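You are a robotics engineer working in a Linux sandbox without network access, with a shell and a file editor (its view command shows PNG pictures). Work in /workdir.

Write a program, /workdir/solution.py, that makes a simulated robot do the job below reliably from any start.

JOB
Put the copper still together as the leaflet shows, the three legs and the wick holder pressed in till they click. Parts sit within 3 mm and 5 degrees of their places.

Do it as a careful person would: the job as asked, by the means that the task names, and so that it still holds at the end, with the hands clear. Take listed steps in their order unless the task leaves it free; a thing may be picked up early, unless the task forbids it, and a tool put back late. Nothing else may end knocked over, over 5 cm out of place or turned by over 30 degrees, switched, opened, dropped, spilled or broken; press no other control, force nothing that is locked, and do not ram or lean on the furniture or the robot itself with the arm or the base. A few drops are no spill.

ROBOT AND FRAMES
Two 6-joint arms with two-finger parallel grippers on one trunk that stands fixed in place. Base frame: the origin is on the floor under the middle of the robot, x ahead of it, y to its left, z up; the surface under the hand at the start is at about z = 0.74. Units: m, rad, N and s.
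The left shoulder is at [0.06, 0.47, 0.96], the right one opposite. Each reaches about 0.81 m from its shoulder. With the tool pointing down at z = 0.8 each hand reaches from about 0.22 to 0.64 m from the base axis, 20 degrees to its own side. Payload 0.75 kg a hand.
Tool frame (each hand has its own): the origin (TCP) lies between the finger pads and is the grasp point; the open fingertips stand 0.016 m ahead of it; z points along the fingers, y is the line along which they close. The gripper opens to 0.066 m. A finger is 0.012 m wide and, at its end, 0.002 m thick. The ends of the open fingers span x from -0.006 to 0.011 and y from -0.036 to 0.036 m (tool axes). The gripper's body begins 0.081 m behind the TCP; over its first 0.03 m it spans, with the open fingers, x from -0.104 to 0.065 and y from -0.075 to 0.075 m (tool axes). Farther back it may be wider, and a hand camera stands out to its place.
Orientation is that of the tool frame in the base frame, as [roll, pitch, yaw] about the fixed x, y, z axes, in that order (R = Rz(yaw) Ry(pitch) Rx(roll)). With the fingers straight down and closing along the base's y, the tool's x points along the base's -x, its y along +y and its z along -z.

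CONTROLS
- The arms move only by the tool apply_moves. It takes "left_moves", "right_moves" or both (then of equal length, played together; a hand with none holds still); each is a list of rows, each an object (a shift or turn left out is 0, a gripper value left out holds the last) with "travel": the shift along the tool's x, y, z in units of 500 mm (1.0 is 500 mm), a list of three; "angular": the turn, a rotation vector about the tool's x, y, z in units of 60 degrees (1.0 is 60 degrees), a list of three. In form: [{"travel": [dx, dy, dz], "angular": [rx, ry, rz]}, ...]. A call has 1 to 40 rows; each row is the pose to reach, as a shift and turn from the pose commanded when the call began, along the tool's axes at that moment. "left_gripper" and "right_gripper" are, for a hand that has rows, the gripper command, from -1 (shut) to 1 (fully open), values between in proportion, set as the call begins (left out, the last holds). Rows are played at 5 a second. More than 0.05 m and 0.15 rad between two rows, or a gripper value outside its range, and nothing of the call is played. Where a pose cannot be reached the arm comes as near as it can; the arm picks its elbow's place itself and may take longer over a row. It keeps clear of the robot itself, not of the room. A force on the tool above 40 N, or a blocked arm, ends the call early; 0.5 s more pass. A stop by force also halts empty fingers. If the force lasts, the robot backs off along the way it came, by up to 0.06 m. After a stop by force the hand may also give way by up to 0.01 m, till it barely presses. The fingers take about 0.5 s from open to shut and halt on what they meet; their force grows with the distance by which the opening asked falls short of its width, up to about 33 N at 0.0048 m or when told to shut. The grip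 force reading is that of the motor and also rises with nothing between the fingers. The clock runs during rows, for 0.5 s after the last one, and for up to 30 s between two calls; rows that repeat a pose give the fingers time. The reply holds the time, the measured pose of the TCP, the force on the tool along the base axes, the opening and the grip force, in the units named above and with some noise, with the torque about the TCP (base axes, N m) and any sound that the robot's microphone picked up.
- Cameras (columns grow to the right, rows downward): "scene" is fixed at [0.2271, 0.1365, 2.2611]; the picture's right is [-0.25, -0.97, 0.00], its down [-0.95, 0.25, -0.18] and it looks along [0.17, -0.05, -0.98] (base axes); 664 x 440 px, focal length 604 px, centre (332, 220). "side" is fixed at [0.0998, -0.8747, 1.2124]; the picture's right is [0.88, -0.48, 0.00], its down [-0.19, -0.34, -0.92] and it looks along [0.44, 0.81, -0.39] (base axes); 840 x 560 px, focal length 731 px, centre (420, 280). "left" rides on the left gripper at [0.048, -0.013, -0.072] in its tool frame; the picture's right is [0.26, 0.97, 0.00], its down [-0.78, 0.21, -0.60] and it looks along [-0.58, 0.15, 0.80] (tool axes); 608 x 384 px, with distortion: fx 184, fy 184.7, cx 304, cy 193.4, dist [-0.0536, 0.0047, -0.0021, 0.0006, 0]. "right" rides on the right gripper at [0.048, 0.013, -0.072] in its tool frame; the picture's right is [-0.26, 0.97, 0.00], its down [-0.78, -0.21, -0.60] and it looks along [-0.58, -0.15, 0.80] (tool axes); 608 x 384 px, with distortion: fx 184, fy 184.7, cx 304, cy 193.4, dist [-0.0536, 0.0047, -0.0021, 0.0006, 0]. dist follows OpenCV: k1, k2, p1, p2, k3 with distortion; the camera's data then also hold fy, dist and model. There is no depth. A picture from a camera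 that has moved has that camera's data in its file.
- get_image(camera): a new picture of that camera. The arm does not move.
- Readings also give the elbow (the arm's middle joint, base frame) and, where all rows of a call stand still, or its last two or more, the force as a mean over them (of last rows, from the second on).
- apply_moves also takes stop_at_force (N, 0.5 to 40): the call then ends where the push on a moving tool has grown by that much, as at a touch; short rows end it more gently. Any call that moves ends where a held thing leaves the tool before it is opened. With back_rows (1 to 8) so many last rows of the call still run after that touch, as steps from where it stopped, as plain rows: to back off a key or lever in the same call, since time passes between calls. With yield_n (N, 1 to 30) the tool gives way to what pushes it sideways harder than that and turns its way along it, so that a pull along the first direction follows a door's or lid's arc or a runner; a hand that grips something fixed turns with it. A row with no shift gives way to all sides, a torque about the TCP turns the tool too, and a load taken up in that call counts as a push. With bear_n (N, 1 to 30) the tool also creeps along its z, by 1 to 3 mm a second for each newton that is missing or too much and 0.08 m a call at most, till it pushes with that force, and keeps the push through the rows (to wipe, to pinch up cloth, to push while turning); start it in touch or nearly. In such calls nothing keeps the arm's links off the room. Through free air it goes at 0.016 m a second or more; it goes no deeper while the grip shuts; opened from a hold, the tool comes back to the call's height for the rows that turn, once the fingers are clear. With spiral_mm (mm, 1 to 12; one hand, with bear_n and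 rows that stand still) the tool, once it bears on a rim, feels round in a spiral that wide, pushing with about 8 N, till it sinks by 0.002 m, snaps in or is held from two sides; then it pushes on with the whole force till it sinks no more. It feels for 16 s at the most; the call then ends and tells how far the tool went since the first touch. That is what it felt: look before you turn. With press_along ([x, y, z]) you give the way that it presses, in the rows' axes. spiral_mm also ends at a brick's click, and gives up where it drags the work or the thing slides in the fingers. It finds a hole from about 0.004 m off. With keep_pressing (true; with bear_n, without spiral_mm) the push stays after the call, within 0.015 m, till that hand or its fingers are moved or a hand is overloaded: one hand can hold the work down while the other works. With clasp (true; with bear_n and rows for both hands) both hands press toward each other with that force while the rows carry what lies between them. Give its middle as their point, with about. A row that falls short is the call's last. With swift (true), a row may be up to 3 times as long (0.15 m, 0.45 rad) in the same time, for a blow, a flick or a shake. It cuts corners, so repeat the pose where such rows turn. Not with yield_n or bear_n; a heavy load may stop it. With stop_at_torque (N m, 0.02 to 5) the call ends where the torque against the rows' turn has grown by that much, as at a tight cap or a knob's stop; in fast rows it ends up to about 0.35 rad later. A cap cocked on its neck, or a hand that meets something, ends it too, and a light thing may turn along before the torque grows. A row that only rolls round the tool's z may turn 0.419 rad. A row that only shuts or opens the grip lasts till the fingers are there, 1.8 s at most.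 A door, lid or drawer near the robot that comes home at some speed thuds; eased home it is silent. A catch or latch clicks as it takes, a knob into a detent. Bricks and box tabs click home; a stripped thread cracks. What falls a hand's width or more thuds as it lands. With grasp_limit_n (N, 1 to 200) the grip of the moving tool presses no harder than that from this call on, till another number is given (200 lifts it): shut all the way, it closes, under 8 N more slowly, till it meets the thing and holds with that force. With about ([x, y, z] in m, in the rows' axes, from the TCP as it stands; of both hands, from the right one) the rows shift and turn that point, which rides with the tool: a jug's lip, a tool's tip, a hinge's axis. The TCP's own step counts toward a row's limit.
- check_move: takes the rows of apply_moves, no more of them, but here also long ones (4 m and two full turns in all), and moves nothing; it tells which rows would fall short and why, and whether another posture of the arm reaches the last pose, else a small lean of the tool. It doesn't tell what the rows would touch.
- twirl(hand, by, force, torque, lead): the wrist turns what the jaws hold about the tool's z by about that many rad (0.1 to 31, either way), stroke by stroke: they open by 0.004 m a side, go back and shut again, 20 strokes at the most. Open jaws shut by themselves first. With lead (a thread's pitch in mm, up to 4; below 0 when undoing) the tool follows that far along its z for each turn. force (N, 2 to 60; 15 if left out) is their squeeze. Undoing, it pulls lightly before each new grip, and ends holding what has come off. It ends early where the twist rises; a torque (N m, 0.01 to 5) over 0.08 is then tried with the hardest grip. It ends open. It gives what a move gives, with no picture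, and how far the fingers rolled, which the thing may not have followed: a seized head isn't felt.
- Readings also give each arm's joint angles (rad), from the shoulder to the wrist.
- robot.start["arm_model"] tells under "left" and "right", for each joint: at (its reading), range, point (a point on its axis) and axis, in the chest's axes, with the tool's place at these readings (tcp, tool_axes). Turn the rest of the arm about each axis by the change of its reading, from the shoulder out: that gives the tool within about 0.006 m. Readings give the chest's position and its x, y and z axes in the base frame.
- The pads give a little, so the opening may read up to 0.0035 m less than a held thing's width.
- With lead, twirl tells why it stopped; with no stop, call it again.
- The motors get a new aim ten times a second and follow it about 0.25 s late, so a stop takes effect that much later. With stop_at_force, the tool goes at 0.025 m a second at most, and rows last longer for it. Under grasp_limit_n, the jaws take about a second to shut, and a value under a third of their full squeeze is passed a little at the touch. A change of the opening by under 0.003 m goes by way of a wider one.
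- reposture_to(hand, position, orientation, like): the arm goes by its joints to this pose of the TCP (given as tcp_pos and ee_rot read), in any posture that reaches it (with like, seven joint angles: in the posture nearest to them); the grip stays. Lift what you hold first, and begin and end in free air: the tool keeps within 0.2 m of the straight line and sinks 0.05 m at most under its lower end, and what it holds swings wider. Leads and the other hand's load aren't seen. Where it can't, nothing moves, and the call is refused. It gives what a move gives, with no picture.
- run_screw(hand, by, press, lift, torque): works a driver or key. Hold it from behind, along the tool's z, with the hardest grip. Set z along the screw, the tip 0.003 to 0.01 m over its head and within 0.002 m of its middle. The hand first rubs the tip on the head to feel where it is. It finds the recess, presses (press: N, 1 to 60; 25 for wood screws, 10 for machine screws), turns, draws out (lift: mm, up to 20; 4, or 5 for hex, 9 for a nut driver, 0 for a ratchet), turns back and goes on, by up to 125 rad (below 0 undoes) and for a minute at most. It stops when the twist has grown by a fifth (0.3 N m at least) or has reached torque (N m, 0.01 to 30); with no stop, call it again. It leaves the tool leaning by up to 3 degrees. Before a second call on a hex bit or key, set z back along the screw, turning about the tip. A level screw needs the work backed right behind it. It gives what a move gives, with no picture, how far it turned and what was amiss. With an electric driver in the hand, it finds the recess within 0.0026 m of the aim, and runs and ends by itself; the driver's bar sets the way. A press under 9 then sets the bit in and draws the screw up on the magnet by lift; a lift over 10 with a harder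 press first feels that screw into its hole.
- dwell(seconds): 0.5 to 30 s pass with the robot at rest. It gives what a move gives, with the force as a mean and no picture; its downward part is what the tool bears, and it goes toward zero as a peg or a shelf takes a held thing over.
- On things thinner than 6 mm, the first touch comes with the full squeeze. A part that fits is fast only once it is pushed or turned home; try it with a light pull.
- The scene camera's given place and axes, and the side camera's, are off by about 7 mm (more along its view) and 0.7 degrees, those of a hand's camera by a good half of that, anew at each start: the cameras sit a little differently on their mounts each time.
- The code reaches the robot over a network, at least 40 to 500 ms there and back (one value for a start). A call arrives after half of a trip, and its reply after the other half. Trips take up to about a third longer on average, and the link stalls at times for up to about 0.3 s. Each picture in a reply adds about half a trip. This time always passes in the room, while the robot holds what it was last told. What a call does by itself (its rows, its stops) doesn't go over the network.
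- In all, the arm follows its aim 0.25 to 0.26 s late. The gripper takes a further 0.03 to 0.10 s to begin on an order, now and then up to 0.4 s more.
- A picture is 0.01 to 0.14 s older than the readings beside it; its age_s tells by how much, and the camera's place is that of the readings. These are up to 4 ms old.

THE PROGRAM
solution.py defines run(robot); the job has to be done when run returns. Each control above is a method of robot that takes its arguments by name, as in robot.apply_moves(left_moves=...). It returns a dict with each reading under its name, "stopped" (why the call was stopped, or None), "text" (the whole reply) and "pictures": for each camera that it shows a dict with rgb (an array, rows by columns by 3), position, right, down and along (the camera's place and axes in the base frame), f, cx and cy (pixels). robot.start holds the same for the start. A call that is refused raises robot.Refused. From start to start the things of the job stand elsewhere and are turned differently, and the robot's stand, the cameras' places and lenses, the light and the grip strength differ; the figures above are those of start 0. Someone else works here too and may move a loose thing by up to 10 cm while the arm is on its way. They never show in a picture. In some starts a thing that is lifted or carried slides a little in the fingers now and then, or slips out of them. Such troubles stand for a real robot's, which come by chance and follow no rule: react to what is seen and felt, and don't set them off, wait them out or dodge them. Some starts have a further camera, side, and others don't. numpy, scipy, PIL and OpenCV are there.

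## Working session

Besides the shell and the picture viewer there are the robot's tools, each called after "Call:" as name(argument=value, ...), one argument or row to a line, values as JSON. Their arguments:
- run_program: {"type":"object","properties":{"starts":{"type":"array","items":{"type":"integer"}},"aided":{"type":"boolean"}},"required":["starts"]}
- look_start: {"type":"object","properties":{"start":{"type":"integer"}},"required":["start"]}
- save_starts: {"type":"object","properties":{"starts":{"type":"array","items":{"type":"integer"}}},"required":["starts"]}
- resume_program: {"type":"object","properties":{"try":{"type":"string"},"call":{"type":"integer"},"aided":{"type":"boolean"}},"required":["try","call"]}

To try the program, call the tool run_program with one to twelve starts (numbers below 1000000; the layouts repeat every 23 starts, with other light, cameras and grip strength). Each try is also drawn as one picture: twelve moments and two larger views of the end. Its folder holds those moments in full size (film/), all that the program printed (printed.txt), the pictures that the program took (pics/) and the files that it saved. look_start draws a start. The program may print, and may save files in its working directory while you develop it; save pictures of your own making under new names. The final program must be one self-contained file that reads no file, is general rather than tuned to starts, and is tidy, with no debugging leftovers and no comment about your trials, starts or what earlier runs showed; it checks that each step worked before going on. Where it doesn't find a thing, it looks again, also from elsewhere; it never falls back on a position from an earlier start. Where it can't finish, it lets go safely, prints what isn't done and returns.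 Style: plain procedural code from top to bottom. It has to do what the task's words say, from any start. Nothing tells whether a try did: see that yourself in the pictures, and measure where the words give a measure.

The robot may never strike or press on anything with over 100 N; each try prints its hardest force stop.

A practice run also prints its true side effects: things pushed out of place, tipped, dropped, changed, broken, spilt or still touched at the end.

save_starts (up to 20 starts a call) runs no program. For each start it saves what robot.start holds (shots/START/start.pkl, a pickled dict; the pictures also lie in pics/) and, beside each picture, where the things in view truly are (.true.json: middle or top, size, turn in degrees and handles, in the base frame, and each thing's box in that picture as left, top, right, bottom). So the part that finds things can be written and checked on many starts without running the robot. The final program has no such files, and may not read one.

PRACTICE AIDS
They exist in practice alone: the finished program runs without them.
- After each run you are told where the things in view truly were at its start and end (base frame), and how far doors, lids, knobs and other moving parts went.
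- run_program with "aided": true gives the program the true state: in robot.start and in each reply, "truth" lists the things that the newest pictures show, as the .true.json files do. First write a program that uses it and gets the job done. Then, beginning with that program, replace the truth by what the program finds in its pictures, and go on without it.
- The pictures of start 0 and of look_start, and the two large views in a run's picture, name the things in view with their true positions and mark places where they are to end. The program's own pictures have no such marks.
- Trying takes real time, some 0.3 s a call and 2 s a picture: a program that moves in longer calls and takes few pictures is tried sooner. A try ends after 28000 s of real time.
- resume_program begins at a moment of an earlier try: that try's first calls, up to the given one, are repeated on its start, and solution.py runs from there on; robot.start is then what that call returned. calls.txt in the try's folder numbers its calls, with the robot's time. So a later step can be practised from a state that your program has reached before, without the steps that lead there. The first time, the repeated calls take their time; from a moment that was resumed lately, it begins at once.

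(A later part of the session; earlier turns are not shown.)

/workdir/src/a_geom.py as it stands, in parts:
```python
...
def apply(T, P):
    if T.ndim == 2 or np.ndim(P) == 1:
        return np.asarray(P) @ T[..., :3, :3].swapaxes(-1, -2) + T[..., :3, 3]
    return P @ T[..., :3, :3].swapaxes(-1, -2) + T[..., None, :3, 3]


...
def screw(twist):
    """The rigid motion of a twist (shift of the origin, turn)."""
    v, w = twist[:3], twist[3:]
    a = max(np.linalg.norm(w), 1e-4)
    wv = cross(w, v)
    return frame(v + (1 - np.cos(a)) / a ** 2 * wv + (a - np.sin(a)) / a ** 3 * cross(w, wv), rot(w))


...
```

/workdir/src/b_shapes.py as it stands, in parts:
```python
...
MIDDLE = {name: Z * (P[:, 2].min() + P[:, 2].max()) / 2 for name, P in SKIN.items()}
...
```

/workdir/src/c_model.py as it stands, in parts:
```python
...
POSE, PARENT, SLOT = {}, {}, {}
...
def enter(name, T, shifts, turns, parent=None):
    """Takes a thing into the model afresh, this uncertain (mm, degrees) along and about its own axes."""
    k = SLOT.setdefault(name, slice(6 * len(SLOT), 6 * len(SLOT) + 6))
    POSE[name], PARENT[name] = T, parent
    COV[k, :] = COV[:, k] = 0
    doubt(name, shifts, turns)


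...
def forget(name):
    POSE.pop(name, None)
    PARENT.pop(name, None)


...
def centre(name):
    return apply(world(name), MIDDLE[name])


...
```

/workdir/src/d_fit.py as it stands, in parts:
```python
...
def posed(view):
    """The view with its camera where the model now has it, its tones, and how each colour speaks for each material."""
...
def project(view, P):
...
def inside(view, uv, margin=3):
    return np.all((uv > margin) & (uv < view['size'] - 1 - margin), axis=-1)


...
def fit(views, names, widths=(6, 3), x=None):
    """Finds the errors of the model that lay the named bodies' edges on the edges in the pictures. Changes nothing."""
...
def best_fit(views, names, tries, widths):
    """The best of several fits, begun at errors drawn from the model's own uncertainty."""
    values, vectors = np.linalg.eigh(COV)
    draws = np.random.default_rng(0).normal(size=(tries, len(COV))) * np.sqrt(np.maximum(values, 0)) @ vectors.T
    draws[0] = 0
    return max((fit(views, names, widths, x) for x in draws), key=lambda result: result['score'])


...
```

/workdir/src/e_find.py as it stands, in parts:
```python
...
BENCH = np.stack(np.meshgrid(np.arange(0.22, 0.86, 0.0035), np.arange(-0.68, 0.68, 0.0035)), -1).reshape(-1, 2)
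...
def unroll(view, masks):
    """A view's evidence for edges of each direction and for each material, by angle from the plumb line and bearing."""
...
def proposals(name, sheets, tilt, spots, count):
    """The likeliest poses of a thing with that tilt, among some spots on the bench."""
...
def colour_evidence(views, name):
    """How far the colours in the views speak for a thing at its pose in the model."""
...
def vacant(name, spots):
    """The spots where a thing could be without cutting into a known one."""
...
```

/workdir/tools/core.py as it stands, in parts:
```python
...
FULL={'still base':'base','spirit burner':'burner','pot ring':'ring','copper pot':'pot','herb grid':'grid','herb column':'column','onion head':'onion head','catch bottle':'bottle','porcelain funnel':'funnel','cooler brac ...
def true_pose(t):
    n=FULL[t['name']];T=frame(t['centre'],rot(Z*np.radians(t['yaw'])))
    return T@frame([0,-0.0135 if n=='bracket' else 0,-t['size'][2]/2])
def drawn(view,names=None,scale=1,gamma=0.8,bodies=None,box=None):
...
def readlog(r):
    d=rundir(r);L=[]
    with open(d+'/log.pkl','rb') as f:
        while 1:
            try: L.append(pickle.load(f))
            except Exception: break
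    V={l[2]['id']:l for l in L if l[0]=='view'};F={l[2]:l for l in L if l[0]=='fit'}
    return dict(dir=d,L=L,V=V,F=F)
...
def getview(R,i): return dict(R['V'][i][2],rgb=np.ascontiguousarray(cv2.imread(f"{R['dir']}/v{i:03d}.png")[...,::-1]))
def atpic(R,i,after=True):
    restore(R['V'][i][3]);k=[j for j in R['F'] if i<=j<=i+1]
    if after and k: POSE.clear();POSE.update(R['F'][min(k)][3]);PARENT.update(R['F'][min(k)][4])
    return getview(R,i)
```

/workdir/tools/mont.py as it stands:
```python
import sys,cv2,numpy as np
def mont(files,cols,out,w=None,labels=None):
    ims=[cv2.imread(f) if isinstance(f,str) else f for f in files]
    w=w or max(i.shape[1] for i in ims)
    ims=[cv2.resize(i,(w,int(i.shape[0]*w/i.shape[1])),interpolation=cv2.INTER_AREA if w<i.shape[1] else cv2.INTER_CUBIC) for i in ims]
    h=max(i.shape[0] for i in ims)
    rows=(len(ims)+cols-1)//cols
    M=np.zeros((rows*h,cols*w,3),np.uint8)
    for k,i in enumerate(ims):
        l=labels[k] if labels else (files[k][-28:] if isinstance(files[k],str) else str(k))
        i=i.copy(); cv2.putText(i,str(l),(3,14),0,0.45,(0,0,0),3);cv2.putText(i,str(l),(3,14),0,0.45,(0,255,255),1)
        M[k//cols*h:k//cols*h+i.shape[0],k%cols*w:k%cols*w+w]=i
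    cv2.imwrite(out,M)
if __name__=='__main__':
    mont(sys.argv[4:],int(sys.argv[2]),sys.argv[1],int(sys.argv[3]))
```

View /workdir/v/a.png

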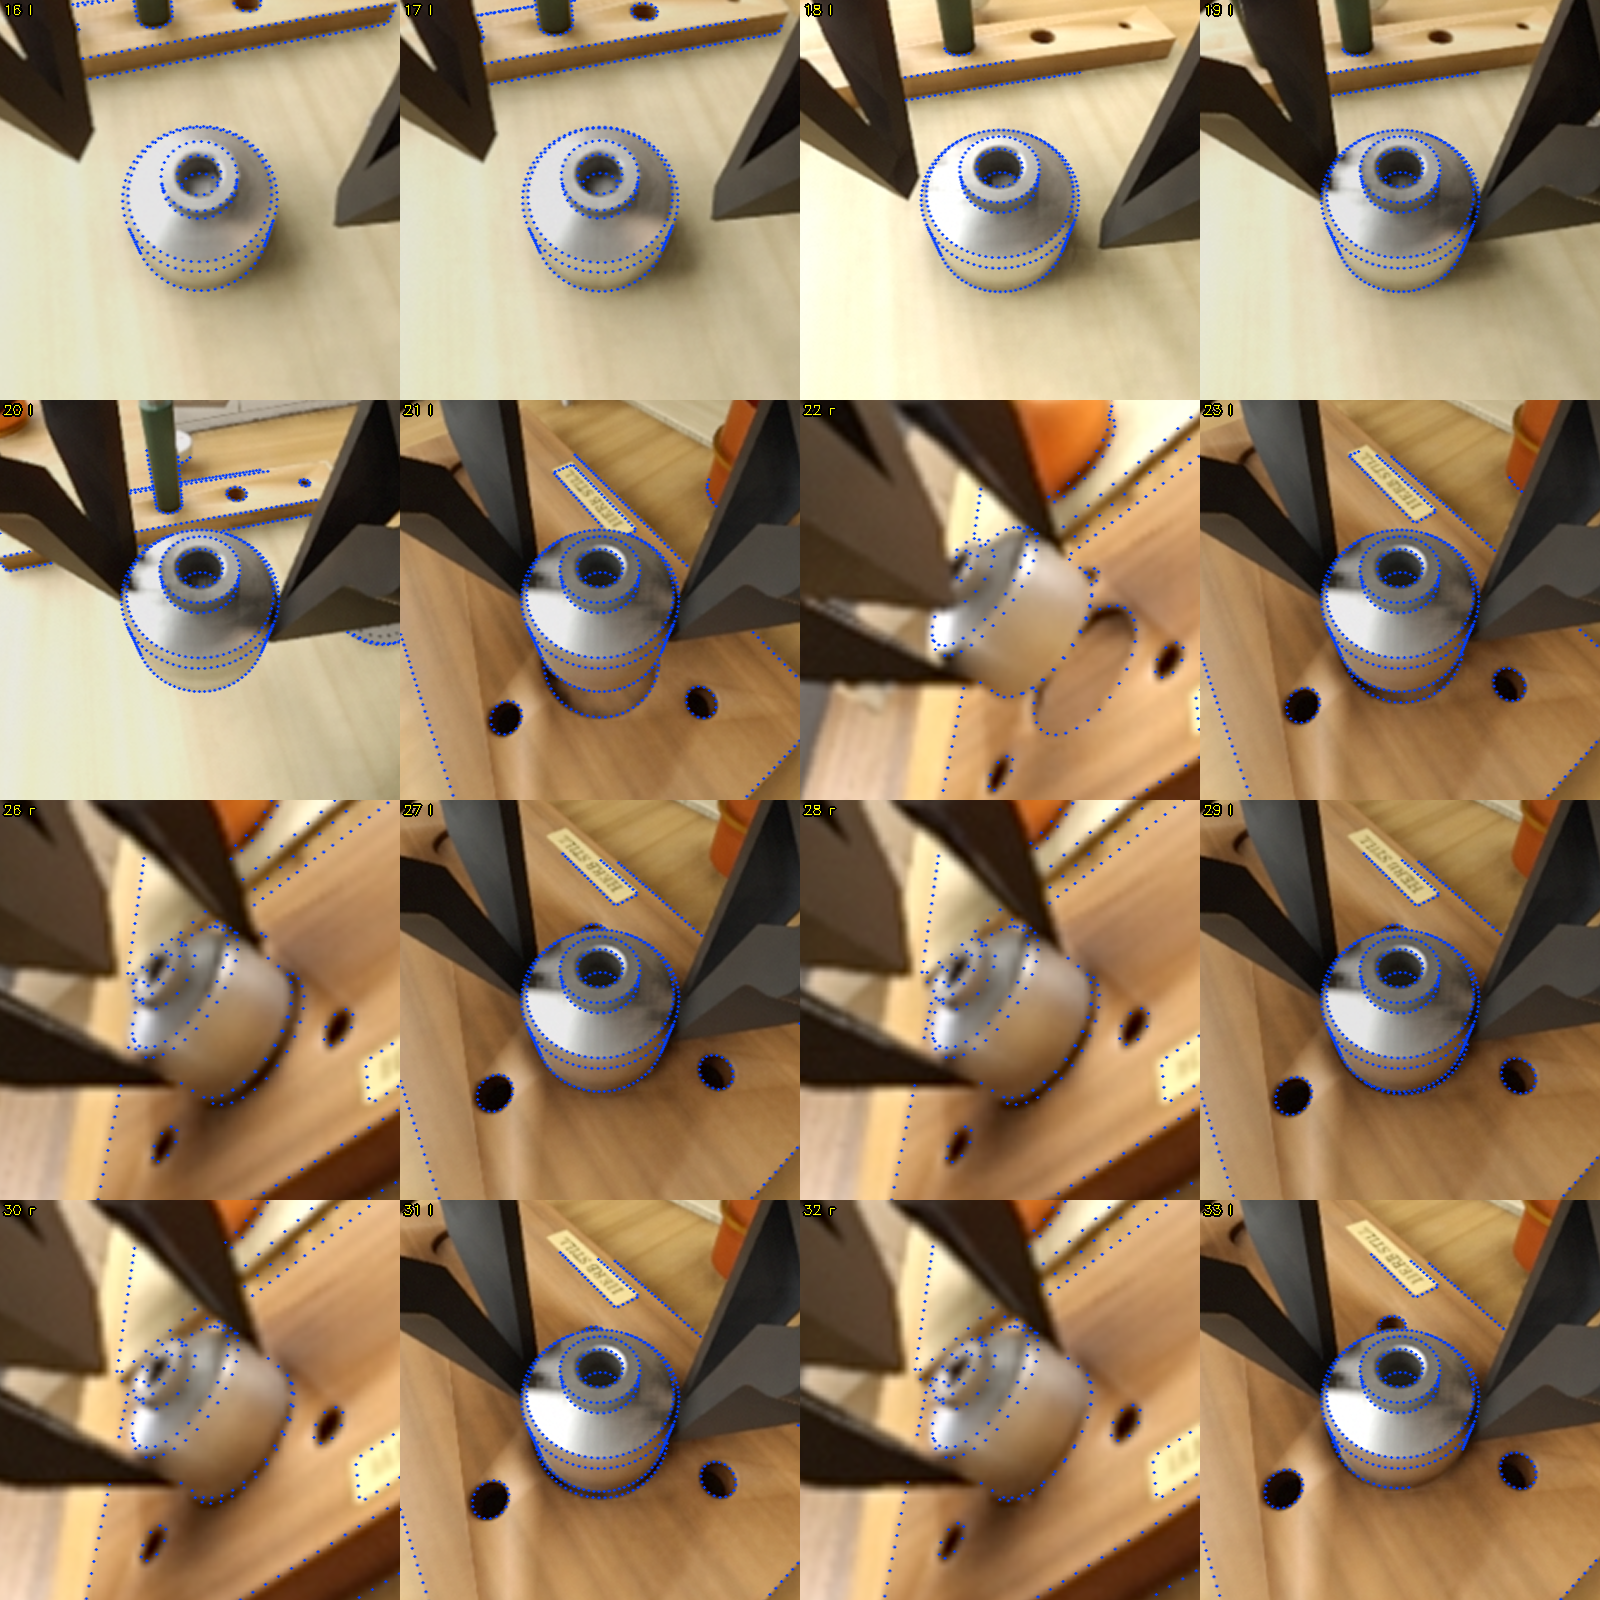

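```bash
cd /workdir; export OPENBLAS_NUM_THREADS=1
cat > tools/t10.py <<'E'
from core import *
np.set_printoptions(precision=1,formatter={'float':lambda x:f'{x:5.1f}'})
for s in sys.argv[1:]:
    R=readlog(s);L=R['L']
    for i,l in enumerate(L):
        if l[0]=='follow' and np.abs(l[5][-1]-l[3]).max()<0.12:
            h=l[2];v=[m for m in L[i:i+4] if m[0]=='view' and m[2]['eye']==h+' eye']
            print(l[1],'side',''.join('+-0'[int(x<0)+2*int(x==0)] for x in l[4]),'want',(l[5][-1]-l[3])*1e3,'err',(l[6]-l[5][-1])*1e3,'pic',(v[0][2]['joints'][h]-l[5][-1])*1e3 if v else '')
E
python3 tools/t10.py 21 3
cat > tools/t11.py <<'E'
from core import *
R=readlog(sys.argv[1]);n=sys.argv[2];atpic(R,16,False);V=[getview(R,i) for i in range(1,16)];S=[unroll(v,('leaflet',)) for v in V]
tr=[t for t in R['V'][1][4] if FULL.get(t['name'])==n][0];forget(n)
for sc,T in proposals(n,S,0,vacant(n,BENCH),4):
    enter(n,T,4,6);r=fit(V,[n],(7,4,3));POSE[n]=T@screw(r['x'][SLOT[n]]);print(round(sc,1),(apply(T,MIDDLE[n])-tr['centre'])*1000,(centre(n)-tr['centre'])*1000,r['score'],r['match'],r['count'],colour_evidence(V,n))
enter(n,true_pose(tr),4,6);r=best_fit(V,[n],5,(7,4,3));POSE[n]=POSE[n]@screw(r['x'][SLOT[n]]);print(r['score'],r['match'],r['hits'],colour_evidence(V,n))
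mont([drawn(v,[n],200,box=(centre(n),0.06)) for v in V if inside(posed(v),project(posed(v),centre(n)))][:8],8,'v/a.png')
E
python3 tools/t11.py 21 'wick holder'
```

```text
36 side ++---+ want [  5.0  29.2   6.3   7.3 -57.1  -8.8] err [ -0.7   0.8  -6.7   7.3  10.4  -5.7] pic [ -1.0   0.1  -6.0   8.3   9.6  -6.9]
38 side ++++-- want [  1.0  49.8  14.9  -8.0 -68.9   7.0] err [ -0.7   4.0  -7.9  -3.1   4.7   0.8] pic [ -0.2   3.2  -7.2  -2.9   6.0   3.3]
48 side -++--- want [ -1.5   4.8  28.9  -1.6 -32.0  12.6] err [ -0.1   4.5 -10.4   2.6  10.7   6.0] pic [ -0.2   2.4  -5.5   2.8   6.6   5.8]
51 side -++--+ want [  0.4   8.7  11.3  -4.4 -23.7  -5.2] err [ -2.4  -1.3   2.1   1.7  -2.9  -9.0] pic [ -1.9  -0.7   1.9   1.9  -3.3  -8.2]
54 side -++--- want [  2.5   2.5  -1.3  -3.4   0.6   9.3] err [ -0.9   2.0   2.6   2.2   0.9   1.5] pic [ -0.8   2.5   0.4   2.6   3.4   1.7]
57 side ++--++ want [  0.8   1.7   0.1  -2.6  -8.1  -1.9] err [  1.7   1.2  -2.5  -2.0   3.9  -0.0] pic [  1.9   1.0  -1.0  -1.1   1.9   0.7]
60 side ++---- want [ -1.8   0.7   2.1   0.7  -4.9  -0.7] err [  1.9  -1.3  -0.2  -1.0  -3.0   1.7] pic [  1.5   0.3  -2.7  -0.5  -1.3  -0.4]
63 side -+++-- want [ -1.4  -0.1   3.9   0.1  -0.4   0.6] err [ -2.1   0.8   0.4   6.1  -2.6   6.3] pic [  0.2   4.4   4.9  -4.2 -10.7  -8.1]
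64 side -+++-+ want [  2.1  12.0   2.3  -6.1 -12.9  -6.3] err [  0.7  -8.7   3.5  -4.1   4.1  -7.7] pic [  0.2  -8.4   2.2  -4.1   4.8  -8.1]
67 side ++++-+ want [  0.0   0.0   0.0   0.0   0.0   0.0] err [  0.3   0.3  -0.3   0.0   0.1  -1.8] pic 
69 side ++++++ want [  0.2 -73.1 -36.2   0.3 109.3  -0.7] err [  1.0   5.8   2.0   0.8   3.3   2.4] pic [  2.1   5.1   3.3  -0.7   2.4   3.5]
36 side ++---+ want [  2.8  -0.2  39.4 -15.4 -63.5   6.2] err [ -2.1   4.4  -4.9   5.5  11.0  -6.5] pic [ -1.8   4.1  -4.5   5.0   9.6  -6.6]
38 side +++--+ want [  1.7  36.2   5.4  -9.7 -50.4  14.6] err [  0.4 -11.7  23.4  -8.4 -17.3   6.8] pic [  1.0 -10.4  20.3  -9.0 -14.4   7.1]
42 side +++--+ want [  0.1 -78.2 -17.0  11.4  93.7 -20.1] err [  1.5  17.8   7.0  10.5  -0.8 -13.8] pic [  1.6  17.1   8.7   8.9  -2.6 -11.6]
48 side -+++-- want [  0.7  30.7   5.7 -23.5 -36.5   8.7] err [ -0.0  -2.5   5.4  -3.5  -1.6   1.5] pic [  0.0  -1.5   3.7  -4.1   1.3   2.9]
51 side +++--+ want [  0.3  17.2  -1.5   3.1 -19.5  -1.8] err [  0.5  -0.2  -2.1   7.9   0.4 -10.7] pic [ -0.1  -0.7  -1.0  11.9  -1.2 -15.1]
54 side ++-+-- want [  0.2   1.2   1.0 -12.0   0.6  15.4] err [  0.3   2.4  -1.3  -2.2  -1.3   7.4] pic [ -0.2   2.2  -1.6  -0.4  -0.2   5.1]
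57 side +++-++ want [  0.5  17.3   2.9  -0.3 -20.8  -4.3] err [ -0.4  -9.7  -0.1  -3.3   6.5  -4.0] pic [  0.5 -10.2   0.8  -5.9   5.8  -0.3]
60 side +++--- want [  0.0   0.0   0.0   0.0   0.0   0.0] err [  0.4   5.6   1.3  -0.8  -1.8  -2.9] pic 
62 side ++++-- want [  0.3 -92.4 -21.3   2.7 113.7  -3.2] err [ -0.3  -2.0   4.9  10.6  -3.1  -9.4] pic [ -0.0  -2.0   4.7   9.1  -2.0  -8.3]
20.7 [ 143.5 -417.    22.2] [ 147.7  -420.69   19.46] 0.2333731734263933 {'wick holder': 0.2952258725677867} {'wick holder': 117} -2.0402894613419704
19.7 [ 7.  -0.5  0. ] [ 8.89  0.46 -0.9 ] 15.562862918220528 {'wick holder': 0.45006358335890234} {'wick holder': 248} 2.9605427013015446
12.1 [ 203.  -833.5    8. ] [ 203.21 -833.51    6.79] 0.40371728244539706 {'wick holder': 0.2823520514778761} {'wick holder': 64} -2.2282472603986725
7.0 [339.5 -88.    0. ] [340.34 -93.27  -1.36] -11.829710850647222 {'wick holder': 0.1412611512426805} {'wick holder': 174} -3.2782217529379443
-7.5338506191144745 {'wick holder': 0.21109913756531773} [0.21 0.21 0.16 0.26] 1.1999748233883656
```

```bash
cd /workdir; wc -l src/*.py tools/*; ls runs | tail -20
```

```text
    294 src/a_geom.py
     99 src/b_shapes.py
    156 src/c_model.py
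    199 src/d_fit.py
    200 src/e_find.py
    228 src/f_plan.py
    154 src/g_move.py
    131 src/h_job.py
     63 tools/ba.py
      6 tools/build.sh
     59 tools/core.py
     25 tools/dev.py
     40 tools/devtail.py
     19 tools/e1.py
     26 tools/e2.py
     40 tools/geo.py
     18 tools/j1.py
     16 tools/j2.py
     18 tools/j3.py
     36 tools/kin0.py
     39 tools/m1.py
     13 tools/m2.py
     27 tools/m3.py
     32 tools/m4.py
     15 tools/mont.py
      0 tools/old
     13 tools/t0.py
     14 tools/t1.py
      8 tools/t10.py
      7 tools/t11.py
     21 tools/t2.py
     34 tools/t3.py
      9 tools/t4.py
     10 tools/t5.py
     15 tools/t6.py
     14 tools/t7.py
      5 tools/t8.py
     23 tools/t9.py
     17 tools/truth.py
      8 tools/v.py
     16 tools/z1.py
   2167 total
002_start1
004_start0
005_start23
006_start2
006_start24
007_start27
007_start3
008_start27
009_start34
009_start6
009_start8
010_start14
010_start8
011_start21
011_start3wc: tools/old: Is a directory
```

```bash
cd /workdir; cat src/a_geom.py src/b_shapes.py
```

```text
import cv2
import numpy as np
from scipy.linalg import block_diag
from scipy.ndimage import gaussian_filter
from scipy.spatial import ConvexHull

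MM, DEG = 0.001, np.pi / 180
TABLE = 0.74
EYE = np.eye(4)
X, Y, Z = np.eye(3)


# ---------------------------------------------------------------- poses

def unit(v):
    return v / (np.linalg.norm(v, axis=-1, keepdims=True) + 1e-12)


def cross(a, b):
    return np.stack([a[..., 1] * b[..., 2] - a[..., 2] * b[..., 1], a[..., 2] * b[..., 0] - a[..., 0] * b[..., 2],
                     a[..., 0] * b[..., 1] - a[..., 1] * b[..., 0]], -1)


def rot(w):
    return cv2.Rodrigues(np.asarray(w, float))[0]


def rotvec(R):
    w = np.array([R[2, 1] - R[1, 2], R[0, 2] - R[2, 0], R[1, 0] - R[0, 1]]) / 2
    return w if R.trace() > 2.9999 else cv2.Rodrigues(np.ascontiguousarray(R))[0][:, 0]


def frame(p=(0, 0, 0), R=None):
    T = np.eye(4)
    T[:3, 3] = p
    if R is not None:
        T[:3, :3] = R
    return T


def inv(T):
    return frame(-T[:3, :3].T @ T[:3, 3], T[:3, :3].T)


def apply(T, P):
    if T.ndim == 2 or np.ndim(P) == 1:
        return np.asarray(P) @ T[..., :3, :3].swapaxes(-1, -2) + T[..., :3, 3]
    return P @ T[..., :3, :3].swapaxes(-1, -2) + T[..., None, :3, 3]


def turn_about(point, w):
    R = rot(w)
    return frame(point - R @ point, R)


def screw(twist):
    """The rigid motion of a twist (shift of the origin, turn)."""
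    v, w = twist[:3], twist[3:]
    a = max(np.linalg.norm(w), 1e-4)
    wv = cross(w, v)
    return frame(v + (1 - np.cos(a)) / a ** 2 * wv + (a - np.sin(a)) / a ** 3 * cross(w, wv), rot(w))


def twist_of(T):
    return np.r_[T[:3, 3], rotvec(T[:3, :3])]


def adjoint(T):
    """Takes twists from a frame's own axes and origin to those of its parent."""
    A = np.zeros((6, 6))
    A[:3, :3] = A[3:, 3:] = T[:3, :3]
    A[:3, 3:] = cross(T[:3, 3], T[:3, :3].T).T
    return A


def about(axis, a):
    """Frames turned by the angles a about the x, y or z axis (0, 1 or 2)."""
    T = np.zeros(np.shape(a) + (4, 4)) + EYE
    i, j = (axis + 1) % 3, (axis + 2) % 3
    T[..., i, i] = T[..., j, j] = np.cos(a)
    T[..., j, i], T[..., i, j] = np.sin(a), -np.sin(a)
    return T


def blend(A, B, u):
    """The pose a fraction u of the straight way from A to B."""
    return frame(A[:3, 3] + u * (B - A)[:3, 3], rot(u * rotvec(B[:3, :3] @ A[:3, :3].T)) @ A[:3, :3])


def angle(a, b):
    return np.arctan2(np.linalg.norm(cross(a, b), axis=-1), np.sum(a * b, axis=-1))


def swing(a, b):
    """The shortest turn that takes direction a to direction b."""
    axis = cross(a, b)
    if np.linalg.norm(axis) < 1e-9:
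        axis = cross(a, X if abs(a[0]) < 0.9 else Y)
    return rot(unit(axis) * angle(a, b))


def heading(v):
    return np.arctan2(v[..., 1], v[..., 0])


def level(a):
    return np.stack([np.cos(a), np.sin(a), np.zeros_like(a, float)], -1)


def wrap(a):
    return (a + np.pi) % (2 * np.pi) - np.pi


def at(x=0.0, y=0.0, z=0.0, yaw=0.0):
    """A frame from millimetres and degrees."""
    return frame(np.array([x, y, z]) * MM, rot(Z * np.radians(yaw)))


# ---------------------------------------------------------------- solids

COPPER, BRASS, GREEN, STEEL, WHITE, BROWN, WALNUT, PINE, PAPER, DARK, NOTHING = range(11)


def lathe(rows, place=EYE, drawn=True):
    """A turned solid. Rows are (radius, height[, material from this crease on]) in mm, anticlockwise round its section."""
    P = np.array([row[:2] for row in rows], float) * MM
    stuff = []
    for row in rows:
        stuff.append(row[2] if len(row) > 2 else stuff[-1])
    stuff = np.array(stuff)
    step = np.roll(P, -1, 0) - P
    normal = unit(np.c_[step[:, 1], -step[:, 0]])
    crease = (np.sum(normal * np.roll(normal, 1, 0), 1) < 0.8) | np.array([len(row) > 2 for row in rows])
    middle = np.array([0, 0, (P[:, 1].min() + P[:, 1].max()) / 2])
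    return dict(kind='lathe', P=P, step=step, normal=normal, crease=crease, stuff=stuff, place=place, drawn=drawn,
                face=np.flatnonzero(2 * P[:, 0] + step[:, 0] > 0), hides=True,
                middle=apply(place, middle), radius=np.hypot(P[:, 0], P[:, 1] - middle[2]).max())


def tube(a, b, radius, stuff):
    a, b = np.array(a, float), np.array(b, float)
    length = np.linalg.norm(b - a)
    solid = lathe([(0, 0, stuff), (radius, 0), (radius, length), (0, length)], frame(a * MM, swing(Z, unit(b - a))))
    solid['crease'][:] = False
    solid['ends'] = False
    return solid


def hull(points, stuff, drawn=True, hides=True):
    """A convex solid from its corners in mm."""
    P = np.array(points, float) * MM
    H = ConvexHull(P)
    lines = []
    for i, corners in enumerate(H.simplices):
        for k, j in enumerate(H.neighbors[i]):
            if j > i and H.equations[i, :3] @ H.equations[j, :3] < 0.99999:
                lines.append([*P[np.delete(corners, k)], H.equations[i, :3], H.equations[j, :3]])
    middle = (P.min(0) + P.max(0)) / 2
    return dict(kind='hull', P=P, planes=np.unique(H.equations.round(7), axis=0), lines=np.array(lines), stuff=stuff,
                corners=P[H.simplices], place=EYE, drawn=drawn, hides=hides, middle=middle, radius=np.linalg.norm(P - middle, axis=1).max())


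def block(xs, ys, zs, stuff, **more):
    return hull([(x, y, z) for x in xs for y in ys for z in zs], stuff, **more)


def mark(points, normal=Z):
    """A line drawn on a flat face, such as the mouth of a hole."""
    P = np.array(points, float) * MM
    lines = np.array([[a, b, normal, normal] for a, b in zip(P, P[1:])])
    return dict(kind='mark', P=P, lines=lines, place=EYE, drawn=True, hides=False, middle=P.mean(0),
                radius=np.linalg.norm(P - P.mean(0), axis=1).max())


def mouth(x, y, z, radius):
    solid = lathe([(radius, z, DARK), (radius + 0.01, z), (radius, z + 0.01)], at(x, y))
    solid.update(hides=False, crease=np.array([True, False, False]), ends=False, face=np.array([], int))
    return solid


def pierce(solid, origin, rays):
    """Distance along each ray to the solid, and the material there (solid's own frame)."""
    if solid['kind'] == 'hull':
        planes = solid['planes']
        rate = rays @ planes[:, :3].T + 1e-12
        t = -(planes[:, :3] @ origin + planes[:, 3]) / rate
        near = np.where(rate < 0, t, -np.inf).max(1)
        far = np.where(rate > 0, t, np.inf).min(1)
        return np.where((near < far) & (near > 0), near, np.inf), np.full(len(rays), solid['stuff'])
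    k = solid['face']
    P, step, (nr, nz) = solid['P'][k], solid['step'][k], solid['normal'][k].T
    c = nr * P[:, 0] + nz * (P[:, 1] - origin[2])
    flat, dot, dz = rays[:, :1] ** 2 + rays[:, 1:2] ** 2, rays[:, :2] @ origin[:2, None], rays[:, 2:]
    home = origin[:2] @ origin[:2]
    A = nr ** 2 * flat - (nz * dz) ** 2 + 1e-14
    B = nr ** 2 * dot + nz * c * dz
    root = B ** 2 - A * (nr ** 2 * home - c ** 2)
    t = (-B - np.sign(nr) * np.sqrt(np.maximum(root, 0))) / A
    r = np.sqrt(np.maximum(home + t * (2 * dot + t * flat), 0)) - P[:, 0]
    z = origin[2] + t * dz - P[:, 1]
    along = (r * step[:, 0] + z * step[:, 1]) / np.sum(step ** 2, 1)
    t = np.where((root > -1e-12) & (t > 0) & (np.abs(along - 0.5) <= 0.5) & (np.abs(r * nr + z * nz) < 1e-5), t, np.inf)
    return t.min(1), solid['stuff'][k][t.argmin(1)]


def distance(solid, P):
    """How far points lie outside a solid (solid's own frame); below zero inside it."""
    if solid['kind'] == 'hull':
        return np.max(P @ solid['planes'][:, :3].T + solid['planes'][:, 3], 1)
    k = solid['face']
    off = np.c_[np.hypot(P[:, 0], P[:, 1]), P[:, 2]][:, None] - solid['P'][k]
    step = solid['step'][k]
    along = np.clip(np.sum(off * step, 2) / np.sum(step ** 2, 1), 0, 1)
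    gap = np.sqrt(np.min(np.sum((off - along[..., None] * step) ** 2, 2), 1))
    u = off[..., 1] / (step[:, 1] + 1e-12)
    within = np.sum((u >= 0) & (u < 1) & (off[..., 0] < u * step[:, 0]), 1) % 2 == 1
    return np.where(within, -gap, gap)


def skin(solids, spacing):
    """Points spread over the surface of some solids."""
    points = []
    for solid in solids:
        if solid['kind'] == 'hull':
            points.append(solid['P'])
            for a, b, c in solid['corners']:
                u = np.linspace(0, 1, 2 + int(max(np.linalg.norm(b - a), np.linalg.norm(c - a)) / spacing))[:, None]
                v = np.linspace(0, 1, 2 + int(np.linalg.norm(c - b) / spacing))[:, None, None]
                points.append((a + u * (b - a + v * (c - b))).reshape(-1, 3))
        elif solid['hides']:
            k, u = spread(np.round(np.linalg.norm(solid['step'], axis=1) / spacing).astype(int))
            rings = np.vstack([solid['P'], solid['P'][k] + u[:, None] * solid['step'][k]])
            k, u = spread(np.ceil(2 * np.pi * rings[:, 0] / spacing + 0.1).astype(int))
            points.append(apply(solid['place'], level(2 * np.pi * u) * rings[k, :1] + Z * rings[k, 1:]))
    points = np.vstack(points)
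    return points[np.unique(np.round(points / spacing * 1.1) @ [1, 1e3, 1e6], return_index=True)[1]]


def cast(bodies, origin, rays):
    """For each ray: distance, material and index of the first body that it meets. A body is (solids, pose)."""
    depth, stuff, which = np.full(len(rays), np.inf), np.full(len(rays), NOTHING), np.full(len(rays), -1)
    for i, (solids, T) in enumerate(bodies):
        o, d = (origin - T[:3, 3]) @ T[:3, :3], rays @ T[:3, :3]
        for solid in solids:
            if not solid['hides']:
                continue
            to = solid['middle'] - o
            gap = to @ to - solid['radius'] ** 2
            near = np.flatnonzero(d @ to > np.sqrt(gap)) if gap > 0 else np.arange(len(d))
            if len(near):
                S = solid['place']
                t, s = pierce(solid, (o - S[:3, 3]) @ S[:3, :3], d[near] @ S[:3, :3])
                first = t < depth[near]
                depth[near[first]], stuff[near[first]], which[near[first]] = t[first], s[first], i
    return depth, stuff, which


def spread(counts):
    """For runs of the given lengths: the run of each sample and its fraction along that run."""
    run = np.repeat(np.arange(len(counts)), counts)
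    return run, (np.arange(len(run)) - (np.cumsum(counts) - counts)[run] + 0.5) / counts[run]


def outline(solid, eye, spacing):
    """Points on the creases and outlines that face an eye (solid's own frame), their tangents and which are outlines."""
    if solid['kind'] != 'lathe':
        a, b, n1, n2 = solid['lines'].transpose(1, 0, 2)
        f1, f2 = np.sum(n1 * (eye - a), 1) > 0, np.sum(n2 * (eye - a), 1) > 0
        sharp = (np.sum(n1 * n2, 1) < 0.8) | (solid['kind'] == 'mark')
        keep = (f1 != f2) | (f1 & sharp)
        a, b, rim = a[keep], b[keep], (f1 != f2)[keep]
        run, u = spread(np.round(np.linalg.norm(b - a, axis=1) / spacing).astype(int))
        return a[run] + u[:, None] * (b - a)[run], unit(b - a)[run], rim[run]
    P, step, (nr, nz) = solid['P'], solid['step'], solid['normal'].T
    out, toward = np.hypot(eye[0], eye[1]) + 1e-9, heading(eye)
    lean = nz * (eye[2] - P[:, 1]) - nr * P[:, 0]
    k, u = spread(np.where(P[:, 0] > 0, np.maximum(8, np.round(2 * np.pi * P[:, 0] / spacing)), 0).astype(int))
    phi = 2 * np.pi * u
    f1, f2 = (nr[j] * out * np.cos(phi) + lean[j] > 0 for j in (k, k - 1))
    convex = (np.roll(nr, 1) * nz - np.roll(nz, 1) * nr)[k] > 0
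    rim = (f1 != f2) & convex & solid.get('ends', True)
    keep = rim | (solid['crease'][k] & ((f1 & f2) | (len(solid['face']) == 0)))
    k, phi, rim = k[keep], phi[keep] + toward, rim[keep]
    c, s = np.cos(phi), np.sin(phi)
    points, tangents = [np.c_[P[k, 0] * c, P[k, 0] * s, P[k, 1]]], [np.c_[-s, c, 0 * c]]
    sides = np.array([j for j in solid['face'] if nr[j] > 0.05 and abs(lean[j]) < nr[j] * out], int)
    j, u = spread(np.round(np.linalg.norm(step[sides], axis=1) / spacing + 0.1).astype(int))
    j = sides[j]
    for sign in (1, -1):
        phi = toward + sign * np.arccos(-lean[j] / (nr[j] * out))
        c, s, (r, z) = np.cos(phi), np.sin(phi), (P[j] + u[:, None] * step[j]).T
        points.append(np.c_[r * c, r * s, z])
        tangents.append(unit(np.c_[step[j, 0] * c, step[j, 0] * s, step[j, 1]]))
    return np.vstack(points), np.vstack(tangents), np.r_[rim, np.ones(2 * len(j), bool)]


# ---------------------------------------------------------------- the kit, in mm

def square(x, y, half, zs, stuff):
    return block((x - half, x + half), (y - half, y + half), zs, stuff)


def finger(side):
    """One finger in the tool's frame with the grip shut; its inner face slopes away from the tip."""
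    def face(x, z, off=0.0):
        return x, side * (0.2 + 0.093 * (16 - z) + off), z

    tip = [face(8.8, 16), face(-1.4, 16)]
    back = [face(8.8, 16, 1), (18.5, side * 20.1, -30)]
    root = [(x, side * y, z) for x, z in ((20, -40), (25, -44), (27.5, -50), (26.5, -57), (20, -85), (-22, -85), (-24, -55))
            for y in (6, 26)]
    return [hull(tip + back + [face(-1.4, 16, 1), face(19.5, -38), face(-24.3, -50), (19.5, side * 23, -38),
                               (-24.3, side * 26, -50), face(-24, -60), face(20, -60)], DARK, drawn=False),
            hull(root, DARK, drawn=False),
            mark([face(19.5, -38), *tip, face(-24.3, -50)], -side * Y),
            mark([face(10.7, -42), face(2.6, -2.1), face(-15.2, -53)], -side * Y), mark(back, X)]


POT_AXIS, COOLER_AXIS, BASE_TOP = np.array([-65.0, -4.0]), np.array([80.0, -4.0]), 22.2
LEG_HOLES = 44 * level(np.radians([90, 210, 330]))[:, :2]
LEGS = ('first leg', 'second leg', 'third leg')
LEG = [lathe([(0, 0, STEEL), (4.5, 0), (5.5, 1), (5.5, 12.2, GREEN), (8, 12.2), (8, 78), (3.9, 78, STEEL), (3.9, 85.5),
              (2.5, 87), (0, 87)])]
SOLIDS = {
    'base': [block((-135, 135), (-66, 66), (0, BASE_TOP), WALNUT), mouth(*POT_AXIS, BASE_TOP, 24.5),
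             mouth(*COOLER_AXIS, BASE_TOP, 18.6), *[mouth(*POT_AXIS + hole, BASE_TOP, 5.9) for hole in LEG_HOLES],
             square(80, 48, 7.9, (BASE_TOP, 141.3), BRASS), square(80, 48, 4.9, (141.3, 174), BRASS),
             mark([(x, y, BASE_TOP) for x, y in ((-18, -59.2), (52, -59.2), (52, -44.7), (-18, -44.7), (-18, -59.2))])],
    'left tray': [block((-125, 125), (-160, 160), (0, 8), PINE), block((-108, 108), (108, 141.6), (8, 21.8), PINE),
                  mouth(38.2, 125, 21.8, 6.4), mouth(86, 125, 21.8, 3.4),
                  *[block((-111, -1), (y - 2.8, y + 2.8), (8, 16.5), PINE) for y in (-115, -65)]],
    'right tray': [block((-125, 125), (-160, 160), (0, 8), PINE), square(-71.8, 130, 13.8, (8, 49), PINE),
                   square(73.2, 130, 13.8, (8, 21.6), PINE), square(88.1, 50, 21.9, (8, 19.7), PINE),
                   square(80.1, -60, 17.9, (8, 23.9), PINE)],
    'leaflet': [hull([(x, y + k, z) for x in (-214, 214) for y, z in ((0, 3), (156, 257)) for k in (0, 3)], PAPER),
                block((-212, 212), (4, 193), (0, 3), PAPER),
                hull([(x, y, z) for x in (-130, 130) for y, z in ((8, 0), (135, 210), (170, 0))], PAPER, drawn=False)],
    'burner': [lathe([(0, 0, STEEL), (23, 0), (24, 1), (24, 26), (22, 28.4, STEEL), (11, 32.2), (11, 38), (6.3, 38),
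                      (6.3, 26), (0, 26)])],
    'wick holder': [lathe([(0, 0, BRASS), (5, 0), (6, 1), (6, 8.2), (11.8, 8.2), (11.8, 17), (4, 17), (4, 20),
                           (3.4, 20, WHITE), (3.4, 27), (2.4, 28), (0, 28)])],
    **{leg: LEG for leg in LEGS},
    'ring': [lathe([(33, 0, GREEN), (54, 0), (54, 5), (33, 5)]), *[mouth(*hole, 5, 4.5) for hole in LEG_HOLES]],
    'pot': [lathe([(0, 0, COPPER), (30.9, 0), (30.9, 4.3), (39.1, 11), (41.5, 20), (41.7, 29), (40.5, 37), (37, 45),
                   (29.3, 53.5), (28.4, 54, BRASS), (28.4, 70), (26, 70), (26, 55, COPPER), (38, 29), (30, 5), (0, 5)])],
    'grid': [lathe([(0, 0, STEEL), (25, 0), (25, 1.7), (3.3, 1.7), (3.3, 14.8), (7, 14.8), (7, 25), (6, 26), (0, 26)])],
    'column': [lathe([(23, 0, BRASS), (24.8, 0), (25.6, 0.8), (25.6, 9.5, COPPER), (28.4, 9.5), (28.4, 46), (26.5, 46),
                      (26.5, 11.5, BRASS), (23, 9.5)])],
    'onion head': [lathe([(0, 0, BRASS), (24.6, 0), (25.4, 0.8), (25.4, 10.4, COPPER), (29, 10.5), (30.5, 14), (30.9, 20),
                          (28.9, 26), (23.6, 32), (12.9, 37.5), (9.5, 42.1, BRASS), (9.5, 53), (7.2, 53),
                          (5.1, 51.5), (5.1, 40), (0, 40)])],
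    'bottle': [lathe([(0, 0, BROWN), (17, 0), (18, 1), (18, 36), (17.2, 41.5), (8.8, 48.8), (8.8, 60), (6, 60), (6, 45),
                      (0, 45)])],
    'funnel': [lathe([(0, 0, WHITE), (4.3, 0), (4.3, 13.8), (8.4, 14), (19, 27.2), (19, 36), (16.7, 36), (16.7, 28.2),
                      (0, 15)])],
    'bracket': [lathe([(29.8, 0, GREEN), (36, 0), (36, 7.6), (29.8, 7.6)]), square(0, 52, 10.9, (0, 30), GREEN),
                block((-7, 7), (33, 43), (0, 7.6), GREEN, drawn=False),
                mark([(5.2 * a, 52 + 5.2 * b, 30) for a, b in ((1, 1), (1, -1), (-1, -1), (-1, 1), (1, 1))])],
    'cooling pot': [lathe([(0, 0, COPPER), (3.5, 0), (3.5, 9.8), (25.5, 9.8), (28.7, 11.8), (28.7, 44.3, BRASS), (33, 44.3),
                           (33, 47.5), (28.7, 47.5, COPPER), (28.7, 78), (27.5, 78), (27.5, 11.8), (0, 11.8)])],
    'coil': [lathe([(21, 0.4, COPPER), (22, 0.4), (24, 1.4), (25, 3.4), (25, 49.5), (24, 51.5), (22, 52.5), (20, 51.5),
                    (19, 49.5), (19, 3)]),
             lathe([(0, 68, COPPER), (4, 68, BRASS), (9.5, 72.1), (9.5, 88), (7.2, 88), (5.2, 86.5), (5.2, 74), (0, 74)])],
    'pipe': [lathe([(0, 26, BRASS), (4.5, 26), (4.5, 35), (8.1, 35), (8.1, 37.2), (7.3, 37.2, COPPER), (7.3, 69.8),
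                    (4.1, 69.8), (4.1, 58), (0, 58)], at(-72.5)),
             lathe([(0, 0, BRASS), (4.5, 0), (4.5, 9.7), (8.1, 9.7), (8.1, 12), (6.2, 12, COPPER), (6.2, 19), (5.7, 21),
                    (5.7, 29.7), (0, 29.7)], at(72.5)),
             tube((-68.5, 0, 48.2), (-27, 0, 50.8), 5.7, COPPER), tube((-27, 0, 50.8), (68, 0, 34.7), 5.7, COPPER),
             tube((68, 0, 34.7), (72.5, 0, 29.7), 5.7, COPPER)],
    'thermometer': [lathe([(0, 0, STEEL), (2.5, 0), (2.5, 13.9), (15, 13.9), (15, 23, WHITE), (0, 23)])],
}
FURNITURE = ('left tray', 'right tray', 'leaflet')
PARTS = [name for name in SOLIDS if name != 'base' and name not in FURNITURE]
ROUND = [name for name in PARTS if name not in ('ring', 'bracket', 'pipe')]
SKIN = {name: skin(solids, 0.003 if name in PARTS else 0.004) for name, solids in SOLIDS.items()}
MIDDLE = {name: Z * (P[:, 2].min() + P[:, 2].max()) / 2 for name, P in SKIN.items()}
MIDDLE['base'] = Z * BASE_TOP * MM
SIZE = {name: np.linalg.norm(P - MIDDLE[name], axis=1).max() for name, P in SKIN.items()}

HOLDERS = {'ring': [('left tray', at(-56, -90, 16.5, yaw)) for yaw in range(0, 120, 15)], 'pipe': [('right tray', at(0.7, 130, 11.7))],
           **{leg: [('left tray', at(x, 125, 9.6))] for leg, x in zip(LEGS, (-5, -47, -89))}}
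SWATCHES = {COPPER: '954616 853209 ae642e 601803 430a01 b85020', BRASS: '814908 612901 9e711b 814e17 b28a41 a58018',
            GREEN: '6c8c6d 61977e 8c9e80 474427 394128 2c4234', STEEL: 'fdfefa afa89b aeb4b5 ae9d81 7a6e5d 716e67',
            WHITE: 'fefef9 e5dbcb aea391 908e83 98a2a1 d0d4d4', BROWN: '3f1e15 512214 38130b 543126 6e5247 281412',
            WALNUT: 'b0834f a8743c 865325 bc9866 d1ad8c 704828', PINE: 'f7f2c8 dac59a b69f70 fefff0 90764b 968f6c',
            PAPER: 'c5bba9 a79981 c8cdc9 897154 f0e4d4 807c70'}

FINGERS = {side: finger(side) for side in (1, -1)}
GRIPPER = [block((-28, 28), (-72, 72), (-112, -81), DARK, drawn=False), block((-25, 30), (-60, 60), (-81, -66), DARK, drawn=False),
           block((-104, -28), (-28, 28), (-140, -81), DARK, drawn=False), block((-36, 36), (-36, 36), (-215, -112), DARK, drawn=False)]
HOUSING = [block((25, 66), (-36, 36), (-112, -62), DARK)]
LIMB = [block((-35, 35), (-35, 35), (0, 300), DARK, drawn=False)]
TRUNK = [block((60, 168), (-620, 620), (830, 835), DARK), *[lathe([(0, 990, DARK), (80, 990), (0, 1000)], at(60, y)) for y in (470, -470)]]
```

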